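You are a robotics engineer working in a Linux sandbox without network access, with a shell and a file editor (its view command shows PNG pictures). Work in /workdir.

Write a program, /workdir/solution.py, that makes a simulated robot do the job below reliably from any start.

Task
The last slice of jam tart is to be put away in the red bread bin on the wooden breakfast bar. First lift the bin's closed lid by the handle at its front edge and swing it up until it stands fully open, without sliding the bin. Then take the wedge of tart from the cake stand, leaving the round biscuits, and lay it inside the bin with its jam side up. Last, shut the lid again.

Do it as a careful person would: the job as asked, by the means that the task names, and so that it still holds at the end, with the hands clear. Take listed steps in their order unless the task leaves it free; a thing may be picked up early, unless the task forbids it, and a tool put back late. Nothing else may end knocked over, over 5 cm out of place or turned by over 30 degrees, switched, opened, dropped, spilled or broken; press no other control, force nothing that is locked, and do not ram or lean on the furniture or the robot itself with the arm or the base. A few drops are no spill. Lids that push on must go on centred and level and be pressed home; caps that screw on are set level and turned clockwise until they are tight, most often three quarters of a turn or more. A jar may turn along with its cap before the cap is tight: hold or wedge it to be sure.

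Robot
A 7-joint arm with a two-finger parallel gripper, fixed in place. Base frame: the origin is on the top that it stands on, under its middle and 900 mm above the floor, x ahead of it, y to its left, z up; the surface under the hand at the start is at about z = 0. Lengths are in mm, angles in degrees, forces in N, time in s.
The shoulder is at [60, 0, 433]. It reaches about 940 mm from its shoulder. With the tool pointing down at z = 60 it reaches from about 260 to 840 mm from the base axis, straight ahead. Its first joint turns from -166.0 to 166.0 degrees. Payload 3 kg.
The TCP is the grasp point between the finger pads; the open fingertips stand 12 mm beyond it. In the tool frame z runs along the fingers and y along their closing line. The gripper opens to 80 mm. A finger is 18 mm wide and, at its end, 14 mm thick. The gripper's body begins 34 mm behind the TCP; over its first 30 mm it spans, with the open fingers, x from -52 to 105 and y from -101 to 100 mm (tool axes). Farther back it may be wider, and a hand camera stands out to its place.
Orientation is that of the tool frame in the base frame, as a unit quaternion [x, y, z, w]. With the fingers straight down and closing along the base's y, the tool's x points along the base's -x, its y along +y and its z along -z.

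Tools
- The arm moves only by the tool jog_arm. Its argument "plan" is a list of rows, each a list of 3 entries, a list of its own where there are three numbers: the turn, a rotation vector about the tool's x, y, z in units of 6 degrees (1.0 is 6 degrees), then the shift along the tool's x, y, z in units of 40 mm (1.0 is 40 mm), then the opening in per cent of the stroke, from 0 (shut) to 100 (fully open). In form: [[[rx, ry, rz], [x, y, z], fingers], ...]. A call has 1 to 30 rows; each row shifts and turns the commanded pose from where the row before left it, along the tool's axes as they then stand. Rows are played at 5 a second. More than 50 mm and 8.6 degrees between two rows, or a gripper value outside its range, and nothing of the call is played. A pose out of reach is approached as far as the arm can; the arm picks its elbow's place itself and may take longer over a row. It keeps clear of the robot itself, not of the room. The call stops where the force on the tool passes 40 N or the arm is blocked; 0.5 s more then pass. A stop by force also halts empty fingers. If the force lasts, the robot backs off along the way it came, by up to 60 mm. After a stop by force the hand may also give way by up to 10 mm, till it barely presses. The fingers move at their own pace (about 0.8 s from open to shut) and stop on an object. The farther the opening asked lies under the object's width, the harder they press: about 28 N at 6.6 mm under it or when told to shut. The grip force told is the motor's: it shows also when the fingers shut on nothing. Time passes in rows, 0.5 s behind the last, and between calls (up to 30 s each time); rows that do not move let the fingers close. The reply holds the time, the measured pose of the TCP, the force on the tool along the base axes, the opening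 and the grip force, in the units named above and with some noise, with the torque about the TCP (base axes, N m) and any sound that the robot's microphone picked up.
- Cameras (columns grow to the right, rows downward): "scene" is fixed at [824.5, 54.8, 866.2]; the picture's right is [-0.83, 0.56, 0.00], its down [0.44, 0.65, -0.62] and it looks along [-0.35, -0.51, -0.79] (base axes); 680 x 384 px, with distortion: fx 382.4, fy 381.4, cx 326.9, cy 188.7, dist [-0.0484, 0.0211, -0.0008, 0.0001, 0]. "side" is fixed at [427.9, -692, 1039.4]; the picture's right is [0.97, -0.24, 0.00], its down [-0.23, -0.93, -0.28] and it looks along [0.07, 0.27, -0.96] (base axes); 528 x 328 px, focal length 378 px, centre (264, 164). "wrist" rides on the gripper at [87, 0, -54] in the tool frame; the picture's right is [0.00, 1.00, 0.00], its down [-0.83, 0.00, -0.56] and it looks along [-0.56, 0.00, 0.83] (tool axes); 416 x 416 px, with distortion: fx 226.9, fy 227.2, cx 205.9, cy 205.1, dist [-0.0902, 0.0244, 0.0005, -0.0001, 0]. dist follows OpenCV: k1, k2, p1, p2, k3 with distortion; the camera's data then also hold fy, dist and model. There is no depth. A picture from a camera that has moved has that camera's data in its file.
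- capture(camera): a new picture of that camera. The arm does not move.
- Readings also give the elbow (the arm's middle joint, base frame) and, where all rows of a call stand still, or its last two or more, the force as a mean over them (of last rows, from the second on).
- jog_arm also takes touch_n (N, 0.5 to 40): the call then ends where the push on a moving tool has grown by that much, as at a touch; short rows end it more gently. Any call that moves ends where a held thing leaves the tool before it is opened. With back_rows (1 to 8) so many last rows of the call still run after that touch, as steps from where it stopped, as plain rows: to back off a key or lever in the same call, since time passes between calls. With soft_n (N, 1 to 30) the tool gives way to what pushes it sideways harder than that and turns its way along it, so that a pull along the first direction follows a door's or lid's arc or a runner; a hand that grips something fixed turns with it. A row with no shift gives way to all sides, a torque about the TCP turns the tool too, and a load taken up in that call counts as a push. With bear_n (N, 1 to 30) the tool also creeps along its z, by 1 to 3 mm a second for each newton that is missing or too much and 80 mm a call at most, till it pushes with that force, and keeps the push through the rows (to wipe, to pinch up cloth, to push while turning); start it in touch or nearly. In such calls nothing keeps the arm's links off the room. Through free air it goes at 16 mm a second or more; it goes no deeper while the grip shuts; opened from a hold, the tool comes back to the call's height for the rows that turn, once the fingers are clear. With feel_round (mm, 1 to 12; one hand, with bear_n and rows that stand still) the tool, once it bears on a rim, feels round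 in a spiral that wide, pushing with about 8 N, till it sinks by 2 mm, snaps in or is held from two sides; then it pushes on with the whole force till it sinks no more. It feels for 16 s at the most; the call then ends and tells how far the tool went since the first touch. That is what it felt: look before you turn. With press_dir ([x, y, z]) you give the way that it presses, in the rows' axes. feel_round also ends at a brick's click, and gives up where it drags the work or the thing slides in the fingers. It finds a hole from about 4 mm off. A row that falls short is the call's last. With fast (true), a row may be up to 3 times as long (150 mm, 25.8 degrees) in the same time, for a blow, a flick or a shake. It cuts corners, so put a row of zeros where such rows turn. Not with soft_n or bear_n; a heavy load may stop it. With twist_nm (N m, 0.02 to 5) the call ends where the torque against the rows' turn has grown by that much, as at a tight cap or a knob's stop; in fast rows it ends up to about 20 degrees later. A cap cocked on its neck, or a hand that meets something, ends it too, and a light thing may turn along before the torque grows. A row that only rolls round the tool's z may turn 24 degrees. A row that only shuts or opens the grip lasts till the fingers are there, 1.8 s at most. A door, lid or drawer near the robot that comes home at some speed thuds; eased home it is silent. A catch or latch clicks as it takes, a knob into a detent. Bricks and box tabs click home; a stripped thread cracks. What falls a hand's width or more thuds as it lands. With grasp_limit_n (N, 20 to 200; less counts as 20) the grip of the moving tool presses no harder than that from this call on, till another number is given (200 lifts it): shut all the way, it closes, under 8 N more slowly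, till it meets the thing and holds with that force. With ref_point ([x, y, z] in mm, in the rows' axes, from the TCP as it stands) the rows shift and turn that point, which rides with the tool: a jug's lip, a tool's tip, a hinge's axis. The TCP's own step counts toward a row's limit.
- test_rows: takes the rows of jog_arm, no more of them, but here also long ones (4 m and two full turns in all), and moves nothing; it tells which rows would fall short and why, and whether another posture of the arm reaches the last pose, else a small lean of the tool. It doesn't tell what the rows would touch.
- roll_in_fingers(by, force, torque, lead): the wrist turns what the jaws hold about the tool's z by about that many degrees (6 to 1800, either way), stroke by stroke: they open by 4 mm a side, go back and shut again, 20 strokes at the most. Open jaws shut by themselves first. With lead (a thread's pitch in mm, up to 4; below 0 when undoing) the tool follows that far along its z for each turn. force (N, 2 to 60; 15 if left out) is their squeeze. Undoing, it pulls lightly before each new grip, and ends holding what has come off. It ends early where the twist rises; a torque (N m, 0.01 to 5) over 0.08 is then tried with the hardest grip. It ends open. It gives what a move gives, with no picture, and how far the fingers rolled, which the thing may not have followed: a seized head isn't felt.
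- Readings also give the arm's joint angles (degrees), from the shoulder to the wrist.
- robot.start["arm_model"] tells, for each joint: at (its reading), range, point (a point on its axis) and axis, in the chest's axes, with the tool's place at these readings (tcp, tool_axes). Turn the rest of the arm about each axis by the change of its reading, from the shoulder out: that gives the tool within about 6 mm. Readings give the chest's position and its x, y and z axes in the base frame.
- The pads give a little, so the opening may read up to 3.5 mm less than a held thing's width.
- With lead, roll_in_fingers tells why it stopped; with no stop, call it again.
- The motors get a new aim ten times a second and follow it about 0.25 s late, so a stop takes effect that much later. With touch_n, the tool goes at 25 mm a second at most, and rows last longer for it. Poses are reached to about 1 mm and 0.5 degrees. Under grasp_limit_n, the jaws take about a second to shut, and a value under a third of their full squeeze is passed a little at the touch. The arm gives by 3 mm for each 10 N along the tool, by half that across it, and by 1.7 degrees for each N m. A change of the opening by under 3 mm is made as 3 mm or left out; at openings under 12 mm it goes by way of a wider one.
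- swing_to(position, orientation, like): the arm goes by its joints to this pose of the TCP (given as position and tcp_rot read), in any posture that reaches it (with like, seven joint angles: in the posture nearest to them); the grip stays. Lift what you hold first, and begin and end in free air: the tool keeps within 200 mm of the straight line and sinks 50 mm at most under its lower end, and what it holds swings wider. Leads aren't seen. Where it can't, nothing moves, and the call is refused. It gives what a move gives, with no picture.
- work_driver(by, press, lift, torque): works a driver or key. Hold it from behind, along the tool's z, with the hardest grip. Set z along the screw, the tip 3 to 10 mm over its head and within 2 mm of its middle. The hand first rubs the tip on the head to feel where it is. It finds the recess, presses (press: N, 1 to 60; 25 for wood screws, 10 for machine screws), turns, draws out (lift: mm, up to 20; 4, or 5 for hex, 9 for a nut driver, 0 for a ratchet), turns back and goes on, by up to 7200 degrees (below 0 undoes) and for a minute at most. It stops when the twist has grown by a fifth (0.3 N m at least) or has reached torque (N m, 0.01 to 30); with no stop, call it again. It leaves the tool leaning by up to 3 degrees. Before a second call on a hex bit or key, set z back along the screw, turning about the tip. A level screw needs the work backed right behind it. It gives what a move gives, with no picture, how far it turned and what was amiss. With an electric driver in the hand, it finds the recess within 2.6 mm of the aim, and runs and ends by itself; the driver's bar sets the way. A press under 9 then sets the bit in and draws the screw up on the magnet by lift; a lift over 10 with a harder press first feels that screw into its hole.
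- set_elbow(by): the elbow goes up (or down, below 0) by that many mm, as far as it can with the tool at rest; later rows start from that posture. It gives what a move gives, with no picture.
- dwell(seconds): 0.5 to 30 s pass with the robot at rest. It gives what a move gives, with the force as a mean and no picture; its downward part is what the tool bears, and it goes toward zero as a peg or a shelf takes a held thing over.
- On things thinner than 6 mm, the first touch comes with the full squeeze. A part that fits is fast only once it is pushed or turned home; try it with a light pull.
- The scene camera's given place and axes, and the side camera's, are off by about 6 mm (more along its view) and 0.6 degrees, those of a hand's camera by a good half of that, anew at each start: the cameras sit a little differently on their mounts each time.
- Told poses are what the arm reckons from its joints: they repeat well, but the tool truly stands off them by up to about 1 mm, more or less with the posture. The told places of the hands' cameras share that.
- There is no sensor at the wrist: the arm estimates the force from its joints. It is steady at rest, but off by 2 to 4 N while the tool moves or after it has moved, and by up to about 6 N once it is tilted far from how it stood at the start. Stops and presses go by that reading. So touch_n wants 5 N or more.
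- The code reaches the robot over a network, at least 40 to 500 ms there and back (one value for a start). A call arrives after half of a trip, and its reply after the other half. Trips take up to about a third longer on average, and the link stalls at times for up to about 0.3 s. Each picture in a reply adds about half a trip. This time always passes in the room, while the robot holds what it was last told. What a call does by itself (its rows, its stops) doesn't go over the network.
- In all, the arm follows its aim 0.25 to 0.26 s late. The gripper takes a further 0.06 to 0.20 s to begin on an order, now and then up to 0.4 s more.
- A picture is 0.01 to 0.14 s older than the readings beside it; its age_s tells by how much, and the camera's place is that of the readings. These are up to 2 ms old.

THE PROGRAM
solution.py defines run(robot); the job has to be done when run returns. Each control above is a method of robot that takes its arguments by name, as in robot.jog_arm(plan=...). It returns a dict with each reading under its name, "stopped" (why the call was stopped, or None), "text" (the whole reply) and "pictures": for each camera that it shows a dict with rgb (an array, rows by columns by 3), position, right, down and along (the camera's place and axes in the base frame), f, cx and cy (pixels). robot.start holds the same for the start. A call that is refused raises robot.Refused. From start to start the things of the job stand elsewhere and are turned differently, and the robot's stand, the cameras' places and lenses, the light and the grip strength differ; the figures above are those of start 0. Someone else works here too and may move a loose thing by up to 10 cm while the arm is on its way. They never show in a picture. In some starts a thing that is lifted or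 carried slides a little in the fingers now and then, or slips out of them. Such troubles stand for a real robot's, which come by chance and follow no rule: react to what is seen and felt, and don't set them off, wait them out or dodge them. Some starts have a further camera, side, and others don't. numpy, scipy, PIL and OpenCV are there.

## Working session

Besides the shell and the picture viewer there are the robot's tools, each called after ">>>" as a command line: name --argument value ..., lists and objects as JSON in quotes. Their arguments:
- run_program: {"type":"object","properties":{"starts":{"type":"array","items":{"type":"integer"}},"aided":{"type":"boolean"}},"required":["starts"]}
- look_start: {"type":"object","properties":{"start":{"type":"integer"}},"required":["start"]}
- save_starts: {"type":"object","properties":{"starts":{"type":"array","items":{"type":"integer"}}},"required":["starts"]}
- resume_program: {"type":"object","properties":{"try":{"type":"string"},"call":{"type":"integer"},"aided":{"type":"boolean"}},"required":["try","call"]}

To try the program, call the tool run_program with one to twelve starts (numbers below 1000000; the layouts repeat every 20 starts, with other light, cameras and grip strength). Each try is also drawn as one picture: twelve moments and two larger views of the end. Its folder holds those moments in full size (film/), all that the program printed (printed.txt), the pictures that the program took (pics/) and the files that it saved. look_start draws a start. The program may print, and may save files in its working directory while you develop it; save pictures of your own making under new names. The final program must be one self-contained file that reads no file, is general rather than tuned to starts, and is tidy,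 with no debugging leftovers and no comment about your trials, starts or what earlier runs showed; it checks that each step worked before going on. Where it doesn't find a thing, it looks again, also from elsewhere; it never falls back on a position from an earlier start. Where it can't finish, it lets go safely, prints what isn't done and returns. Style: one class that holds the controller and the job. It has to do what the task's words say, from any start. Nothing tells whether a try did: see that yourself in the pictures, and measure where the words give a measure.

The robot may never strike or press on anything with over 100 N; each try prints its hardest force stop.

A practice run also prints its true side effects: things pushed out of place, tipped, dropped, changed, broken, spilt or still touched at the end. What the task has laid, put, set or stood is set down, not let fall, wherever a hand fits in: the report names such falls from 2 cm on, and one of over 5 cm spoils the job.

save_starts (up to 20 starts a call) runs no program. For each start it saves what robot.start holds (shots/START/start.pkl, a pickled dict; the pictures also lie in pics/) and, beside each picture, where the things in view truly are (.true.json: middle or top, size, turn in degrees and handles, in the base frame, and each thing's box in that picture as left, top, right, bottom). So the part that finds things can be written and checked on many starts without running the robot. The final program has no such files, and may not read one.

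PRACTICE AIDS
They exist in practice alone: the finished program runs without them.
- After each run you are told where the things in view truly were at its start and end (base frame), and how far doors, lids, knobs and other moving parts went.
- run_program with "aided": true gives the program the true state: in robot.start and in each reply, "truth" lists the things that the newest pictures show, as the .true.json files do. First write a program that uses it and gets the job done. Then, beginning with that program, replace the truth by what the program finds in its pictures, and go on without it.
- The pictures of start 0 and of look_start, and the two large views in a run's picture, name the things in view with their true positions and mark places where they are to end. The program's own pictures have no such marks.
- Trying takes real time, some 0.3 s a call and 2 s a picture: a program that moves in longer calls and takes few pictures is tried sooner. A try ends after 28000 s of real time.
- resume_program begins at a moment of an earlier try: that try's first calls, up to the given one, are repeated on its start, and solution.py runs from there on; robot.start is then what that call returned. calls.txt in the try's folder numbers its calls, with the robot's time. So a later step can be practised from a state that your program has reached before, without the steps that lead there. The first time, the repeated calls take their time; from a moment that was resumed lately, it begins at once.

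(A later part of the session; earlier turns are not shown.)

```bash
cd /workdir && sed -n 1200,1511p solution.py
```

```text
            if np.all(np.less(apart(frame, upright(frame, z)), (10, 12) if z == HINGE_Z else (5, 4))):
                frame = upright(fit_tart(views, self.jam_up, upright(frame, z), LYING_FLAT)[0], z)
        if share > 0.45:
            self.tart = frame
        return share > 0.45

    def find_tart(self):
        """Looks for the tart where it was last seen, then on the stand, in the bin and around them."""
        into_bin = -self.bin[:3, :3] @ (0.6, 0, 0.8)
        side = np.sign(local(self.bin, self.stand)[1])
        places = [(self.stand, None)] + [(apply(self.bin, place), into_bin) for place in (
            (90, 0, HINGE_Z), (230, side * 200, BAR_Z), (240, side * 420, BAR_Z), (200, -side * 150, BAR_Z))]
        if self.tart is not None:
            places.insert(0, (self.tart[:3, 3], None if self.lies_on(STAND_Z) else into_bin))
        views = []
        for distance in (320, 230):
            for place, facing in places:
                if self.look_from_above(place, distance, facing):
                    view = self.look()
                    views.append(view)
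                    share, middle = spot_stand(view, self.stand, 120)
                    if share > 0.4:
                        self.stand = middle
                    if self.see_tart(view) and (self.lies_on(STAND_Z) or self.lies_on(HINGE_Z)
                                                or self.measure_tart(view)):
                        return
            frame = spot_edgewise(views)
            if frame is not None:
                self.tart, self.jam_up = frame, False
                return
        raise RuntimeError("the tart is nowhere to be seen")

    def see_held(self, taken, pinch=BALANCE):
        """How the tart, once at `taken` in the tool frame, sits between the fingers now: by how many degrees
        its crust has tipped down, how far its lowest point has sunk, and how well that matches the view."""
        view = self.look()
        level, tips = view["hand"] @ taken, np.arange(-48, 33, 4)
        frames = [level @ turned_about((pinch, 0, TART_THICK / 2), (0, 1, 0), tip) for tip in tips]
        matches = tart_matches(view, self.jam_up, frames)
        best = np.argmax(matches - 0.001 * np.abs(tips))
        lowest = carried(np.array([level, frames[best]]), TART_OUTLINE)[..., 2].min(axis=1)
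        return tips[best], max(lowest[0] - lowest[1], 0.0), matches[best]

    def tart_is_inside(self):
        """Whether the tart lies jam up on the bin's floor, clear of the lid's way."""
        front = local(self.bin, apply(self.tart, TART_OUTLINE))[:, 0].max()
        return self.jam_up and self.lies_on(HINGE_Z) and front < LID_RADIUS - 7

    # ------------------------------------------------------------ the lid

    def grasp_handle(self, hold):
        """Goes in from the stand-off, aiming anew by each picture, and shuts the fingers on the handle."""
        planned = self.bin @ handle_grip(hold, self.lid)
        self.opening = HANDLE_OPENING
        for back in (55, 0):
            if not self.see_bin(self.look()):
                return False
            grip = self.bin @ handle_grip(hold, self.lid)
            if apart(grip, planned)[0] > 25:
                return False
            if not (self.glide([backed(grip, back)]) if back else self.feel([grip], 5, 12)):
                return False
        self.wait(0.5)
        self.fingers(0)
        self.wait(0.5)
        return self.has_handle()

    def has_handle(self):
        return 5 < self.gap < 13 and self.squeeze > 8

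    def note_lid(self, hold):
        """Takes the lid's angle from where the fingers hold its handle."""
        x, _, z = local(self.bin, apply(self.tool, local(handle_grip(hold, 0), handle_point(0, hold[-1]))))
        self.lid = float(np.clip(np.degrees(np.arctan2(z - HINGE_Z, x)) - HANDLE_ANGLE, 0, LID_OPEN))

    def swing_lid(self, hold, end):
        """Leads the held lid round its hinge, slowly at the last, and eases it against its stop."""
        def grips(angles):
            return [self.bin @ handle_grip(hold, angle) for angle in angles]

        way = np.sign(end - self.lid)
        for short, slow in ((50, False), (30, False), (10, False), (2, True)):
            if way * (end - self.lid) > short + 1:
                goals = grips(np.linspace(self.lid, end - way * short, 9)[1:])
                arrived = self.feel(goals, 2.5, 10, held=True) if slow else self.glide(goals, held=True)
                self.note_lid(hold)
                if not arrived or not self.has_handle():
                    return
        for _ in range(4):
            before = self.tool
            self.glide(grips([end + 1.5 * way]), step=0.6, held=True, touch_n=6)
            self.note_lid(hold)
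            if apart(self.tool, before)[0] < 1 or not self.has_handle():
                return

    def move_lid(self, end):
        """Takes the lid by its handle to the angle `end`. False if it doesn't get there."""
        for _ in range(3):
            hold = self.take_up(self.lid_options(self.lid, end))
            if hold is not None:
                stand_off = self.tool
                try:
                    if self.grasp_handle(hold):
                        self.swing_lid(hold, end)
                        stand_off = backed(self.tool, 90)
                finally:
                    self.fingers(HANDLE_OPENING)
                    self.glide(between(self.tool, stand_off, 4)[:1], step=8)
                    self.glide([stand_off])
            if hold is None or not self.see_bin(self.look()):
                self.study_bin()
            if self.lid_is(end, 1.5):
                return True
            if end == 0 and self.lid_is(5, 4):
                break
        return False

    # ------------------------------------------------------------ the tart

    def reach_tart(self, grip):
        """Lowers the open fingers round the tart, aiming anew by each picture. False if it isn't there."""
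        planned, jam_up = self.tart, self.jam_up
        for height in (50, 23, 0):
            if not self.see_tart(self.look()) or self.jam_up != jam_up:
                return False
            if np.any(np.greater(apart(self.tart, planned), (15, 12))):
                return False
            goal = self.over(self.tart, grip, height)
            arrived = self.glide([goal], step=12) if height else self.feel([goal], 3, 8)
            if not arrived and (height or apart(self.tool, goal)[0] > 6 or not self.glide([shifted(self.tool, UP)])):
                return False
        return self.see_held(np.linalg.inv(self.tool) @ self.tart)[2] > 0.25

    def pinch_tart(self, opening, enough):
        """Shuts the fingers to the opening and lets them settle; if they hardly press, it tries a little deeper.
        False if nothing is held."""
        opening = round(opening) + 0.1      # the jaws settle best on a whole millimetre
        least = opening - 2
        for _ in range(3):
            self.fingers(opening)
            forces = []
            while len(forces) < 5 or (max(forces[-5:]) > 3 and len(forces) < 16):
                self.wait(0.5)
                forces.append(self.squeeze)
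            self.opening = self.gap - 0.3       # any other opening could set the jaws moving again
            force = np.mean(forces[-5:])
            if force > enough:
                return True
            opening = max(opening - np.ceil((enough + 0.2 - force) / TART_STIFFNESS), least)
            self.fingers(self.opening + 4)
        return False

    def has_tart(self):
        """Whether the fingers still press on it. The grip is so light that one low reading tells nothing."""
        for _ in range(4):
            if self.squeeze > 0.35:
                return True
            self.wait(0.5)
        return False

    def move_held(self, goals, step, **how):
        """Carries the tart through the poses, going on after a light touch or a false alarm of its loss.
        False if it is lost or the hand gets no farther."""
        for _ in range(4):
            arrived = self.glide(goals, step=step, spin=3, **how)
            mild = any(words in (self.stopped or "") for words in ("held thing", "as was asked"))
            if not self.has_tart():
                return False
            if arrived or not mild:
                return arrived
            goals = self.remaining(goals)
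        return False

    def take_tart(self, grip, pinch, enough):
        """Goes down to the tart and pinches it at that x. Returns the tool's pose in its frame, or None."""
        self.opening = tart_width(pinch) + 4.5
        if not self.reach_tart(grip):
            return None
        taken = np.linalg.inv(self.tart) @ self.tool
        opening = tart_width(pinch + taken[0, 3] - grip[0, 3]) - self.squash
        return taken if self.pinch_tart(opening, enough) else None

    def carry_tart(self, path):
        """Lifts the tart, carries it along the path and sets it down. If it hangs badly at first or the way
        is barred, it is put back. False if it doesn't get to the end."""
        taken, sag = np.linalg.inv(path[0]) @ self.tart, 0.0
        for first, last, step in ((1, 2, 4), (2, 7, 12), (7, 11, 12), (11, 16, 12)):
            going = self.move_held([shifted(goal, min(sag, 15) * UP) for goal in path[first:last]], step)
            self.tart = upright(self.tool @ taken, self.support(self.tool[:3, 3]))
            if going and self.jam_up:       # plain pastry doesn't stand out enough from the wood to be judged
                tip, sag, _ = self.see_held(taken)
                if first == 1 and sag > 10:
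                    self.balance = np.clip(self.balance + np.clip(tip / 6, -3, 3), BALANCE - 5, BALANCE + 5)
                    going = False
            if not going:
                self.squash = min(self.squash + 0.2, SQUASH + 0.4)
                if self.has_tart():
                    self.move_held(self.remaining(path[::-1]), 4, touch_n=8)
                return False
        self.move_held(path[-1:], 2.5, touch_n=8)
        return True

    def move_tart(self, places):
        """Takes the tart from where it lies to one of the places in the bin. True if it was set down there."""
        choice = self.take_up(self.carry_options(self.tart, places), hollow=True)
        if choice is None:
            self.rake_tart()
            return False
        grip, route = choice
        taken = self.take_tart(grip, self.balance, LIGHT_PINCH)
        path = None if taken is None else self.carry_path(self.tart, taken, route)
        laid = path is not None and self.carry_tart(path)
        self.fingers(tart_width(self.balance) + 8)
        self.glide(self.way_out(path) if laid else [shifted(self.tool, 30 * UP)], step=12)
        return laid

    def turn_tart(self):
        """Turns the tart over where it lies. False if there is no room for that."""
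        choice = self.take_up(self.turn_options(self.tart), hollow=True)
        if choice is None:
            return False
        grip, way, away = choice
        taken = self.take_tart(grip, TURN_PINCH - 3, FIRM_PINCH)
        if taken is not None:
            path = list(self.tart @ turn_path(taken, way, away))
            if all(self.move_held(path[first:last], 6) for first, last in ((1, 5), (5, 8), (8, 14), (14, 16))):
                pivot = -self.see_held(np.linalg.inv(taken), TURN_PINCH)[0]
                self.feel(list(self.tart @ turn_path(taken, way, away, pivot))[16:], 5, 8)
        self.fingers(75)
        self.glide([backed(self.tool, 70)], step=10)
        return True

    def rake_tart(self):
        """Slides a fallen tart that the fingers can't get round into the open, each time in another direction."""
        if self.support(self.tart[:3, 3]) == STAND_Z:
            return
        path = self.take_up(self.rake_options(self.tart, next(self.rake_bearings)), hollow=True)
        if path is not None:
            self.fingers(4)
            there = self.feel(path[1:3], 4, 8)
            self.glide(path[4:] if there and self.feel(path[3:4], 4, 6) else [shifted(self.tool, 20 * UP)], step=10)

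    def tip_tart(self):
        """Lays a tart that has come to stand on an edge flat again, by a nudge: a slow push only slides it."""
        path = self.take_up(self.tip_options(self.tart), hollow=True)
        if path is None:
            raise RuntimeError("the tart stands on its edge out of the hand's reach")
        self.fingers(4)
        if self.feel(path[1:2], 4, 8):
            self.glide(path[2:3], step=49.5)
        self.glide([shifted(self.tool, 40 * UP)], step=10)
        self.tart = upright(self.tart, self.support(self.tart[:3, 3]))

    def put_tart(self):
        """Brings the tart into the bin, jam up. Wherever it has fallen, it is taken up and set down anew."""
        laid, found = False, []
        for _ in range(14):
            self.find_tart()
            if laid and self.tart_is_inside():
                return
            laid, found = False, found + [self.tart]
            if self.tart[2, 2] < 0.5:
                self.tip_tart()
            elif len(found) > 2 and max(apart(found[-3], self.tart)) < 4 and not self.lies_on(STAND_Z):
                self.rake_tart()
                found = []
            elif self.jam_up:
                laid = self.move_tart(PLACES)
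            elif self.support(self.tart[:3, 3]) != HINGE_Z or not self.turn_tart():
                self.move_tart(self.turning_places())
        self.find_tart()
        if not self.tart_is_inside():
            raise RuntimeError("the tart could not be laid in with its jam side up")

    # ------------------------------------------------------------ the whole job

    def let_go(self):
        """Sets down what the fingers still hold, opens them and draws the hand back."""
        if self.opening < 80 and self.has_tart():
            if not self.has_handle():
                drop = self.tool[2, 3] - TIP_LENGTH - self.support(self.tool[:3, 3])
                self.feel([shifted(self.tool, -drop * UP)], 4, 8)
            self.fingers(self.gap + 14)
            self.feel([backed(self.tool, 60)], 5, 10)

    def run(self):
        steps = ["open the lid", "lay the tart in the bin", "shut the lid"]
        done = 0
        try:
            self.survey(with_stand=True)
            self.study_bin()
            for _ in range(2):
                done = 0
                if not self.move_lid(LID_OPEN):
                    raise RuntimeError("the lid does not stand fully open")
                done = 1
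                self.put_tart()
                done = 2
                shut = self.move_lid(0.0)
                self.tart = None
                view = self.study_bin()
                if shut and self.lid_is(0, 1.5) and not self.see_tart(view):
                    print("Done: the tart lies in the bin and the lid is shut.")
                    return
            raise RuntimeError("the lid is not shut over the tart")
        except (RuntimeError, self.robot.Refused) as trouble:
            print(f"Not done: {', '.join(steps[done:])} ({trouble}).")
            self.let_go()


def run(robot):
    TartJob(robot).run()
```

>>> run_program --starts '[200,201,203,204,205,206,207,208,209,211,215,222]' --aided false

```text
start 200: the program ran to its end; ended at 128 s after 85 calls; force stops 0; side effects: none; picture: runs/058_start200/film.png
truly, at the start (base frame, mm): bread bin lid middle [674.0, -382.0, 136.0], turned to -0.0 degrees (shut 0.0, open 78.0); jam tart slice middle [382.0, -660.0, 109.0], turned -117.0 degrees; bread bin middle [730.0, -417.0, 113.0], turned -122.0 degrees; grater presser middle [25.0, -313.0, 196.0], turned to -0.0 degrees (shut 0.0, open 120.0); grater crank middle [39.0, -304.0, 121.0], turned to -0.0 degrees (shut 0.0, open 360.0); hard cheese piece middle [180.0, -471.0, 25.0], turned -117.0 degrees; calculator divide key middle [256.0, -305.0, 16.0], slid to -0.0 (shut 0.0, open 3.0); hard cheese piece middle [130.0, -486.0, 25.0], turned -117.0 degrees; calculator times key middle [235.0, -293.0, 16.0], slid to -0.0 (shut 0.0, open 3.0); calculator key 9 middle [268.0, -285.0, 16.0], slid to -0.0 (shut 0.0, open 3.0); calculator minus key middle [214.0, -280.0, 16.0], slid to -0.0 (shut 0.0, open 3.0); calculator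 key 6 middle [247.0, -272.0, 16.0], slid to -0.0 (shut 0.0, open 3.0); calculator key 8 middle [280.0, -264.0, 16.0], slid to -0.0 (shut 0.0, open 3.0); hard cheese piece middle [126.0, -538.0, 25.0], turned -118.0 degrees; calculator key 3 middle [226.0, -260.0, 16.0], slid to -0.0 (shut 0.0, open 3.0); calculator plus key middle [193.0, -268.0, 16.0], slid to -0.0 (shut 0.0, open 3.0)
truly, at the end (base frame, mm): bread bin lid middle [673.0, -382.0, 136.0], turned to -0.0 degrees (shut 0.0, open 78.0); jam tart slice middle [696.0, -397.0, 39.0], turned -30.0 degrees; bread bin middle [730.0, -417.0, 113.0], turned -122.0 degrees
truly, parts that move: bread bin lid turns from 0 (shut) to 78 (open) degrees: -0 at the start, -0 to 78 on the way, -0 at the end; grater presser turns from 0 (shut) to 120 (open) degrees: -0 at the start, -0 to -0 on the way, -0 at the end; grater crank turns from 0 (shut) to 360 (open) degrees: -0 at the start, -0 to -0 on the way, -0 at the end; calculator divide key slides from 0 (shut) to 3 (open) mm: -0 at the start, -0 to -0 on the way, -0 at the end; calculator times key slides from 0 (shut) to 3 (open) mm: -0 at the start, -0 to -0 on the way, -0 at the end; calculator key 9 slides from 0 (shut) to 3 (open) mm: -0 at the start, -0 to -0 on the way, -0 at the end; calculator minus key slides from 0 (shut) to 3 (open) mm: -0 at the start, -0 to -0 on the way, -0 at the end; calculator key 6 slides from 0 (shut) to 3 (open) mm: -0 at the start, -0 to -0 on the way, -0 at the end
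Done: the tart lies in the bin and the lid is shut.

start 201: the program ran to its end; ended at 217 s after 139 calls; force stops 0; side effects: none; picture: runs/058_start201/film.png
truly, at the start (base frame, mm): bread bin lid middle [499.0, 530.0, 136.0], turned to -0.0 degrees (shut 0.0, open 78.0); jam tart slice middle [854.0, 146.0, 109.0], turned -35.0 degrees; bread bin middle [546.0, 576.0, 113.0], turned -46.0 degrees; grater presser middle [456.0, -155.0, 196.0], turned to -0.0 degrees (shut 0.0, open 120.0); grater crank middle [449.0, -139.0, 121.0], turned to -0.0 degrees (shut 0.0, open 360.0); rotary cheese grater middle [430.0, -118.0, 99.0], turned -47.0 degrees; calculator plus key middle [436.0, 18.0, 16.0], slid to -0.0 (shut 0.0, open 3.0); calculator equals key middle [417.0, 33.0, 16.0], slid to -0.0 (shut 0.0, open 3.0); calculator minus key middle [451.0, 37.0, 16.0], slid to -0.0 (shut 0.0, open 3.0); calculator key 0 middle [399.0, 48.0, 16.0], slid to -0.0 (shut 0.0, open 3.0); calculator key 3 middle [433.0, 52.0, 16.0], slid to -0.0 (shut 0.0, open 3.0); calculator key 2 middle [414.0, 67.0, 16.0], slid to -0.0 (shut 0.0, open 3.0); calculator clear key middle [380.0, 64.0, 16.0], slid to -0.0 (shut 0.0, open 3.0); calculator times key middle [467.0, 56.0, 16.0], slid to -0.0 (shut 0.0, open 3.0); calculator key 6 middle [448.0, 71.0, 16.0], slid to -0.0 (shut 0.0, open 3.0); calculator key 1 middle [396.0, 83.0, 16.0], slid to -0.0 (shut 0.0, open 3.0)
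truly, at the end (base frame, mm): bread bin lid middle [499.0, 530.0, 136.0], turned to -0.0 degrees (shut 0.0, open 78.0); jam tart slice middle [519.0, 549.0, 39.0], turned 47.0 degrees; bread bin middle [546.0, 576.0, 113.0], turned -46.0 degrees
truly, parts that move: bread bin lid turns from 0 (shut) to 78 (open) degrees: -0 at the start, -0 to 78 on the way, -0 at the end; grater presser turns from 0 (shut) to 120 (open) degrees: -0 at the start, -0 to -0 on the way, -0 at the end; grater crank turns from 0 (shut) to 360 (open) degrees: -0 at the start, -0 to -0 on the way, -0 at the end; calculator plus key slides from 0 (shut) to 3 (open) mm: -0 at the start, -0 to -0 on the way, -0 at the end; calculator equals key slides from 0 (shut) to 3 (open) mm: -0 at the start, -0 to -0 on the way, -0 at the end; calculator minus key slides from 0 (shut) to 3 (open) mm: -0 at the start, -0 to -0 on the way, -0 at the end; calculator key 0 slides from 0 (shut) to 3 (open) mm: -0 at the start, -0 to -0 on the way, -0 at the end; calculator key 3 slides from 0 (shut) to 3 (open) mm: -0 at the start, -0 to -0 on the way, -0 at the end
Done: the tart lies in the bin and the lid is shut.

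start 203: the program ran to its end; ended at 127 s after 86 calls; force stops 0; side effects: none; picture: runs/058_start203/film.png
truly, at the start (base frame, mm): bread bin lid middle [371.0, 611.0, 136.0], turned to -0.0 degrees (shut 0.0, open 78.0); jam tart slice middle [706.0, 292.0, 109.0], turned -34.0 degrees; bread bin middle [409.0, 665.0, 113.0], turned -35.0 degrees; grater presser middle [408.0, -112.0, 196.0], turned to -0.0 degrees (shut 0.0, open 120.0)
truly, at the end (base frame, mm): bread bin lid middle [371.0, 610.0, 136.0], turned to -0.0 degrees (shut 0.0, open 78.0); jam tart slice middle [385.0, 630.0, 39.0], turned -123.0 degrees; bread bin middle [409.0, 665.0, 113.0], turned -35.0 degrees
truly, parts that move: bread bin lid turns from 0 (shut) to 78 (open) degrees: -0 at the start, -0 to 78 on the way, -0 at the end; grater presser turns from 0 (shut) to 120 (open) degrees: -0 at the start, -0 to -0 on the way, -0 at the end; nutcracker lever turns from 0 (shut) to 55 (open) degrees: 0.1 at the start, 0.1 to 0.1 on the way, 0.1 at the end; calculator key 7 slides from 0 (shut) to 3 (open) mm: -0 at the start, -0 to -0 on the way, -0 at the end; calculator key 4 slides from 0 (shut) to 3 (open) mm: -0 at the start, -0 to -0 on the way, -0 at the end; calculator key 8 slides from 0 (shut) to 3 (open) mm: -0 at the start, -0 to -0 on the way, -0 at the end; calculator key 1 slides from 0 (shut) to 3 (open) mm: -0 at the start, -0 to -0 on the way, -0 at the end; calculator key 5 slides from 0 (shut) to 3 (open) mm: -0 at the start, -0 to -0 on the way, -0 at the end
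Done: the tart lies in the bin and the lid is shut.

start 204: the program ran to its end; ended at 144 s after 84 calls; force stops 0; side effects: none; picture: runs/058_start204/film.png
truly, at the start (base frame, mm): bread bin lid middle [417.0, 615.0, 136.0], turned to -0.0 degrees (shut 0.0, open 78.0); jam tart slice middle [733.0, 279.0, 109.0], turned -32.0 degrees; bread bin middle [463.0, 663.0, 113.0], turned -44.0 degrees; grater presser middle [407.0, -96.0, 196.0], turned to -0.0 degrees (shut 0.0, open 120.0); grater crank middle [399.0, -81.0, 121.0], turned to -0.0 degrees (shut 0.0, open 360.0); calculator divide key middle [419.0, 135.0, 16.0], slid to -0.0 (shut 0.0, open 3.0); calculator times key middle [404.0, 115.0, 16.0], slid to -0.0 (shut 0.0, open 3.0); calculator minus key middle [390.0, 95.0, 16.0], slid to -0.0 (shut 0.0, open 3.0); calculator key 9 middle [399.0, 149.0, 16.0], slid to -0.0 (shut 0.0, open 3.0); calculator key 6 middle [385.0, 129.0, 16.0], slid to -0.0 (shut 0.0, open 3.0); calculator key 3 middle [370.0, 109.0, 16.0], slid to -0.0 (shut 0.0, open 3.0); calculator plus key middle [376.0, 75.0, 16.0], slid to -0.0 (shut 0.0, open 3.0); calculator key 8 middle [380.0, 163.0, 16.0], slid to -0.0 (shut 0.0, open 3.0); calculator key 5 middle [365.0, 143.0, 16.0], slid to -0.0 (shut 0.0, open 3.0); calculator equals key middle [356.0, 89.0, 16.0], slid to -0.0 (shut 0.0, open 3.0); calculator key 2 middle [351.0, 123.0, 16.0], slid to -0.0 (shut 0.0, open 3.0)
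truly, at the end (base frame, mm): bread bin lid middle [417.0, 615.0, 136.0], turned to -0.0 degrees (shut 0.0, open 78.0); jam tart slice middle [432.0, 633.0, 39.0], turned -132.0 degrees; bread bin middle [463.0, 663.0, 113.0], turned -44.0 degrees
truly, parts that move: bread bin lid turns from 0 (shut) to 78 (open) degrees: -0 at the start, -0 to 78 on the way, -0 at the end; grater presser turns from 0 (shut) to 120 (open) degrees: -0 at the start, -0 to -0 on the way, -0 at the end; grater crank turns from 0 (shut) to 360 (open) degrees: -0 at the start, -0 to -0 on the way, -0 at the end; calculator divide key slides from 0 (shut) to 3 (open) mm: -0 at the start, -0 to -0 on the way, -0 at the end; calculator times key slides from 0 (shut) to 3 (open) mm: -0 at the start, -0 to -0 on the way, -0 at the end; calculator minus key slides from 0 (shut) to 3 (open) mm: -0 at the start, -0 to -0 on the way, -0 at the end; calculator key 9 slides from 0 (shut) to 3 (open) mm: -0 at the start, -0 to -0 on the way, -0 at the end; calculator key 6 slides from 0 (shut) to 3 (open) mm: -0 at the start, -0 to -0 on the way, -0 at the end
Done: the tart lies in the bin and the lid is shut.

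start 205: the program ran to its end; ended at 383 s after 254 calls; force stops 0; side effects: tart slice was dropped, not set down; jam tart slice was let fall 6 cm into its place; picture: runs/058_start205/film.png
truly, at the start (base frame, mm): bread bin lid middle [348.0, 655.0, 136.0], turned to -0.0 degrees (shut 0.0, open 78.0); jam tart slice middle [710.0, 272.0, 109.0], turned -35.0 degrees; bread bin middle [396.0, 700.0, 113.0], turned -47.0 degrees; nutcracker lever middle [-61.0, 347.0, 180.0], turned to 0.1 degrees (shut 0.0, open 55.0)
truly, at the end (base frame, mm): bread bin lid middle [487.0, 785.0, 160.0], turned to 78.0 degrees (shut 0.0, open 78.0); jam tart slice middle [183.0, 508.0, 9.0], turned 34.0 degrees; bread bin top [403.0, 706.0, 30.0], turned -47.0 degrees; bread bin middle [396.0, 700.0, 113.0], turned -47.0 degrees; lever nutcracker middle [-41.0, 316.0, 39.0], turned 33.0 degrees
truly, parts that move: bread bin lid turns from 0 (shut) to 78 (open) degrees: -0 at the start, -0 to 78 on the way, 78 at the end; nutcracker lever turns from 0 (shut) to 55 (open) degrees: 0.1 at the start, 0.1 to 0.1 on the way, 0.1 at the end; calculator divide key slides from 0 (shut) to 3 (open) mm: -0 at the start, -0 to -0 on the way, -0 at the end; calculator key 9 slides from 0 (shut) to 3 (open) mm: -0 at the start, -0 to -0 on the way, -0 at the end; calculator key 8 slides from 0 (shut) to 3 (open) mm: -0 at the start, -0 to -0 on the way, -0 at the end; calculator key 7 slides from 0 (shut) to 3 (open) mm: -0 at the start, -0 to -0 on the way, -0 at the end; calculator times key slides from 0 (shut) to 3 (open) mm: -0 at the start, -0 to -0 on the way, -0 at the end; calculator key 6 slides from 0 (shut) to 3 (open) mm: -0 at the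 start, -0 to -0 on the way, -0 at the end
Not done: lay the tart in the bin, shut the lid (the tart is nowhere to be seen).

start 206: the program ran to its end; ended at 254 s after 141 calls; force stops 0; side effects: none; picture: runs/058_start206/film.png
truly, at the start (base frame, mm): bread bin lid middle [275.0, -216.0, 136.0], turned to -0.0 degrees (shut 0.0, open 78.0); jam tart slice middle [288.0, -677.0, 109.0], turned -73.0 degrees; bread bin top [350.0, -210.0, 30.0], turned -85.0 degrees; bread bin middle [342.0, -211.0, 113.0], turned -85.0 degrees; dipped biscuit middle [334.0, -593.0, 106.0], turned -105.0 degrees; dipped biscuit middle [360.0, -612.0, 117.0], turned -105.0 degrees
truly, at the end (base frame, mm): bread bin lid middle [275.0, -216.0, 136.0], turned to -0.0 degrees (shut 0.0, open 78.0); jam tart slice middle [280.0, -219.0, 39.0], turned 37.0 degrees; bread bin top [350.0, -210.0, 30.0], turned -85.0 degrees; bread bin middle [341.0, -211.0, 113.0], turned -85.0 degrees
truly, parts that move: bread bin lid turns from 0 (shut) to 78 (open) degrees: -0 at the start, -0 to 78 on the way, -0 at the end; calculator key 7 slides from 0 (shut) to 3 (open) mm: -0 at the start, -0 to -0 on the way, -0 at the end; calculator key 4 slides from 0 (shut) to 3 (open) mm: -0 at the start, -0 to -0 on the way, -0 at the end; calculator key 8 slides from 0 (shut) to 3 (open) mm: -0 at the start, -0 to -0 on the way, -0 at the end; calculator key 5 slides from 0 (shut) to 3 (open) mm: -0 at the start, -0 to -0 on the way, -0 at the end; calculator key 1 slides from 0 (shut) to 3 (open) mm: -0 at the start, -0 to -0 on the way, -0 at the end; calculator key 9 slides from 0 (shut) to 3 (open) mm: -0 at the start, -0 to -0 on the way, -0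 at the end; calculator key 2 slides from 0 (shut) to 3 (open) mm: -0 at the start, -0 to -0 on the way, -0 at the end
Done: the tart lies in the bin and the lid is shut.

start 207: the program ran to its end; ended at 150 s after 86 calls; force stops 0; side effects: none; picture: runs/058_start207/film.png
truly, at the start (base frame, mm): bread bin lid middle [363.0, 678.0, 136.0], turned to -0.0 degrees (shut 0.0, open 78.0); jam tart slice middle [666.0, 330.0, 109.0], turned -34.0 degrees; bread bin middle [411.0, 724.0, 113.0], turned -46.0 degrees; nutcracker lever middle [-115.0, 394.0, 180.0], turned to 0.1 degrees (shut 0.0, open 55.0); lever nutcracker middle [-94.0, 363.0, 39.0], turned 34.0 degrees
truly, at the end (base frame, mm): bread bin lid middle [363.0, 677.0, 136.0], turned to -0.0 degrees (shut 0.0, open 78.0); jam tart slice middle [382.0, 693.0, 39.0], turned 46.0 degrees; bread bin middle [411.0, 724.0, 113.0], turned -46.0 degrees
truly, parts that move: bread bin lid turns from 0 (shut) to 78 (open) degrees: -0 at the start, -0 to 78 on the way, -0 at the end; nutcracker lever turns from 0 (shut) to 55 (open) degrees: 0.1 at the start, 0.1 to 0.1 on the way, 0.1 at the end; calculator key 7 slides from 0 (shut) to 3 (open) mm: -0 at the start, -0 to -0 on the way, -0 at the end; calculator divide key slides from 0 (shut) to 3 (open) mm: -0 at the start, -0 to -0 on the way, -0 at the end; calculator key 9 slides from 0 (shut) to 3 (open) mm: -0 at the start, -0 to -0 on the way, -0 at the end; calculator key 8 slides from 0 (shut) to 3 (open) mm: -0 at the start, -0 to -0 on the way, -0 at the end; calculator times key slides from 0 (shut) to 3 (open) mm: -0 at the start, -0 to -0 on the way, -0 at the end; calculator key 6 slides from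 0 (shut) to 3 (open) mm: -0 at the start, -0 to -0 on the way, -0 at the end
Done: the tart lies in the bin and the lid is shut.

start 208: the program ran to its end; ended at 147 s after 87 calls; force stops 0; side effects: none; picture: runs/058_start208/film.png
truly, at the start (base frame, mm): bread bin lid middle [468.0, 515.0, 136.0], turned to -0.0 degrees (shut 0.0, open 78.0); jam tart slice middle [760.0, 150.0, 109.0], turned 131.0 degrees; bread bin top [528.0, 560.0, 30.0], turned -53.0 degrees; bread bin middle [521.0, 555.0, 113.0], turned -53.0 degrees; nutcracker lever middle [-33.0, 345.0, 180.0], turned to 0.1 degrees (shut 0.0, open 55.0)
truly, at the end (base frame, mm): bread bin lid middle [468.0, 515.0, 136.0], turned to -0.0 degrees (shut 0.0, open 78.0); jam tart slice middle [490.0, 529.0, 39.0], turned 39.0 degrees; bread bin top [528.0, 560.0, 30.0], turned -53.0 degrees; bread bin middle [521.0, 555.0, 113.0], turned -53.0 degrees
truly, parts that move: bread bin lid turns from 0 (shut) to 78 (open) degrees: -0 at the start, -0 to 78 on the way, -0 at the end; nutcracker lever turns from 0 (shut) to 55 (open) degrees: 0.1 at the start, 0.1 to 0.1 on the way, 0.1 at the end; calculator key 7 slides from 0 (shut) to 3 (open) mm: -0 at the start, -0 to -0 on the way, -0 at the end; calculator key 4 slides from 0 (shut) to 3 (open) mm: -0 at the start, -0 to -0 on the way, -0 at the end; calculator key 8 slides from 0 (shut) to 3 (open) mm: -0 at the start, -0 to -0 on the way, -0 at the end; calculator key 1 slides from 0 (shut) to 3 (open) mm: -0 at the start, -0 to -0 on the way, -0 at the end; calculator key 5 slides from 0 (shut) to 3 (open) mm: -0 at the start, -0 to -0 on the way, -0 at the end; calculator key 9 slides from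 0 (shut) to 3 (open) mm: -0 at the start, -0 to -0 on the way, -0 at the end
Done: the tart lies in the bin and the lid is shut.

start 209: the program ran to its end; ended at 238 s after 173 calls; force stops 0; side effects: none; picture: runs/058_start209/film.png
truly, at the start (base frame, mm): bread bin lid middle [350.0, 624.0, 136.0], turned to -0.0 degrees (shut 0.0, open 78.0); jam tart slice middle [674.0, 341.0, 109.0], turned -33.0 degrees; bread bin middle [395.0, 673.0, 113.0], turned -43.0 degrees; nutcracker lever middle [-89.0, 379.0, 180.0], turned to 0.1 degrees (shut 0.0, open 55.0)
truly, at the end (base frame, mm): bread bin lid middle [350.0, 624.0, 136.0], turned to -0.0 degrees (shut 0.0, open 78.0); jam tart slice middle [366.0, 644.0, 39.0], turned -130.0 degrees; bread bin middle [395.0, 673.0, 113.0], turned -43.0 degrees
truly, parts that move: bread bin lid turns from 0 (shut) to 78 (open) degrees: -0 at the start, -0 to 78 on the way, -0 at the end; nutcracker lever turns from 0 (shut) to 55 (open) degrees: 0.1 at the start, 0.1 to 0.1 on the way, 0.1 at the end; calculator key 7 slides from 0 (shut) to 3 (open) mm: -0 at the start, -0 to -0 on the way, -0 at the end; calculator key 4 slides from 0 (shut) to 3 (open) mm: -0 at the start, -0 to -0 on the way, -0 at the end; calculator key 8 slides from 0 (shut) to 3 (open) mm: -0 at the start, -0 to -0 on the way, -0 at the end; calculator key 1 slides from 0 (shut) to 3 (open) mm: -0 at the start, -0 to -0 on the way, -0 at the end; calculator divide key slides from 0 (shut) to 3 (open) mm: -0 at the start, -0 to -0 on the way, -0 at the end; calculator key 9 slides from 0 (shut) to 3 (open) mm: -0 at the start, -0 to -0 on the way, -0 at the end
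Done: the tart lies in the bin and the lid is shut.

start 211: the program ran to its end; ended at 160 s after 93 calls; force stops 0; side effects: none; picture: runs/058_start211/film.png
truly, at the start (base frame, mm): bread bin lid middle [347.0, -133.0, 136.0], turned to -0.0 degrees (shut 0.0, open 78.0); jam tart slice middle [291.0, -569.0, 109.0], turned -74.0 degrees; bread bin top [423.0, -134.0, 30.0], turned -91.0 degrees; bread bin middle [414.0, -134.0, 113.0], turned -91.0 degrees; dipped biscuit middle [364.0, -506.0, 117.0], turned -105.0 degrees; dipped biscuit middle [338.0, -487.0, 106.0], turned -106.0 degrees; chocolate chip biscuit middle [354.0, -545.0, 106.0], turned -106.0 degrees; cake stand middle [334.0, -548.0, 63.0], turned -86.0 degrees; cocoa biscuit middle [392.0, -595.0, 106.0], turned -106.0 degrees
truly, at the end (base frame, mm): bread bin lid middle [346.0, -133.0, 136.0], turned to -0.0 degrees (shut 0.0, open 78.0); jam tart slice middle [352.0, -133.0, 39.0], turned 32.0 degrees; bread bin top [422.0, -134.0, 30.0], turned -91.0 degrees; bread bin middle [413.0, -134.0, 113.0], turned -91.0 degrees
truly, parts that move: bread bin lid turns from 0 (shut) to 78 (open) degrees: -0 at the start, -0 to 78 on the way, -0 at the end; calculator key 7 slides from 0 (shut) to 3 (open) mm: -0 at the start, -0 to -0 on the way, -0 at the end; calculator key 5 slides from 0 (shut) to 3 (open) mm: -0 at the start, -0 to -0 on the way, -0 at the end; calculator key 9 slides from 0 (shut) to 3 (open) mm: -0 at the start, -0 to -0 on the way, -0 at the end; calculator key 1 slides from 0 (shut) to 3 (open) mm: -0 at the start, -0 to -0 on the way, -0 at the end; calculator divide key slides from 0 (shut) to 3 (open) mm: -0 at the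 start, -0 to -0 on the way, -0 at the end; calculator key 8 slides from 0 (shut) to 3 (open) mm: -0 at the start, -0 to -0 on the way, -0 at the end; calculator times key slides from 0 (shut) to 3 (open) mm: -0 at the start, -0 to -0 on the way, -0 at the end
Done: the tart lies in the bin and the lid is shut.

start 215: the program ran to its end; ended at 149 s after 103 calls; force stops 0; side effects: none; picture: runs/058_start215/film.png
truly, at the start (base frame, mm): bread bin lid middle [385.0, 621.0, 136.0], turned to -0.0 degrees (shut 0.0, open 78.0); jam tart slice middle [681.0, 292.0, 109.0], turned -36.0 degrees; bread bin middle [432.0, 667.0, 113.0], turned -46.0 degrees; nutcracker lever middle [-111.0, 396.0, 180.0], turned to 0.1 degrees (shut 0.0, open 55.0)
truly, at the end (base frame, mm): bread bin lid middle [385.0, 621.0, 136.0], turned to -0.0 degrees (shut 0.0, open 78.0); jam tart slice middle [400.0, 641.0, 39.0], turned -134.0 degrees; bread bin middle [433.0, 667.0, 113.0], turned -46.0 degrees
truly, parts that move: bread bin lid turns from 0 (shut) to 78 (open) degrees: -0 at the start, -0 to 78 on the way, -0 at the end; nutcracker lever turns from 0 (shut) to 55 (open) degrees: 0.1 at the start, 0.1 to 0.1 on the way, 0.1 at the end; calculator key 7 slides from 0 (shut) to 3 (open) mm: -0 at the start, -0 to -0 on the way, -0 at the end; calculator key 4 slides from 0 (shut) to 3 (open) mm: -0 at the start, -0 to -0 on the way, -0 at the end; calculator key 8 slides from 0 (shut) to 3 (open) mm: -0 at the start, -0 to -0 on the way, -0 at the end; calculator key 1 slides from 0 (shut) to 3 (open) mm: -0 at the start, -0 to -0 on the way, -0 at the end; calculator key 5 slides from 0 (shut) to 3 (open) mm: -0 at the start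, -0 to -0 on the way, -0 at the end; calculator key 9 slides from 0 (shut) to 3 (open) mm: -0 at the start, -0 to -0 on the way, -0 at the end
Done: the tart lies in the bin and the lid is shut.

start 222: the program ran to its end; ended at 197 s after 118 calls; force stops 0; side effects: none; picture: runs/058_start222/film.png
truly, at the start (base frame, mm): bread bin lid middle [88.0, 744.0, 136.0], turned to -0.0 degrees (shut 0.0, open 78.0); jam tart slice middle [512.0, 713.0, 109.0], turned 5.0 degrees; bread bin middle [85.0, 810.0, 113.0], turned 3.0 degrees
truly, at the end (base frame, mm): bread bin lid middle [88.0, 744.0, 136.0], turned to -0.0 degrees (shut 0.0, open 78.0); jam tart slice middle [90.0, 747.0, 39.0], turned 35.0 degrees; bread bin middle [85.0, 810.0, 113.0], turned 3.0 degrees
truly, parts that move: bread bin lid turns from 0 (shut) to 78 (open) degrees: -0 at the start, -0 to 78 on the way, -0 at the end; calculator key 7 slides from 0 (shut) to 3 (open) mm: -0 at the start, -0 to -0 on the way, -0 at the end; calculator key 8 slides from 0 (shut) to 3 (open) mm: -0 at the start, -0 to -0 on the way, -0 at the end; calculator key 4 slides from 0 (shut) to 3 (open) mm: -0 at the start, -0 to -0 on the way, -0 at the end; calculator key 9 slides from 0 (shut) to 3 (open) mm: -0 at the start, -0 to -0 on the way, -0 at the end; calculator key 5 slides from 0 (shut) to 3 (open) mm: -0 at the start, -0 to -0 on the way, -0 at the end; calculator divide key slides from 0 (shut) to 3 (open) mm: -0 at the start, -0 to -0 on the way, -0 at the end; calculator key 6 slides from 0 (shut) to 3 (open) mm: -0 at the start, -0 to -0 on the way, -0 at the end
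Done: the tart lies in the bin and the lid is shut.
```

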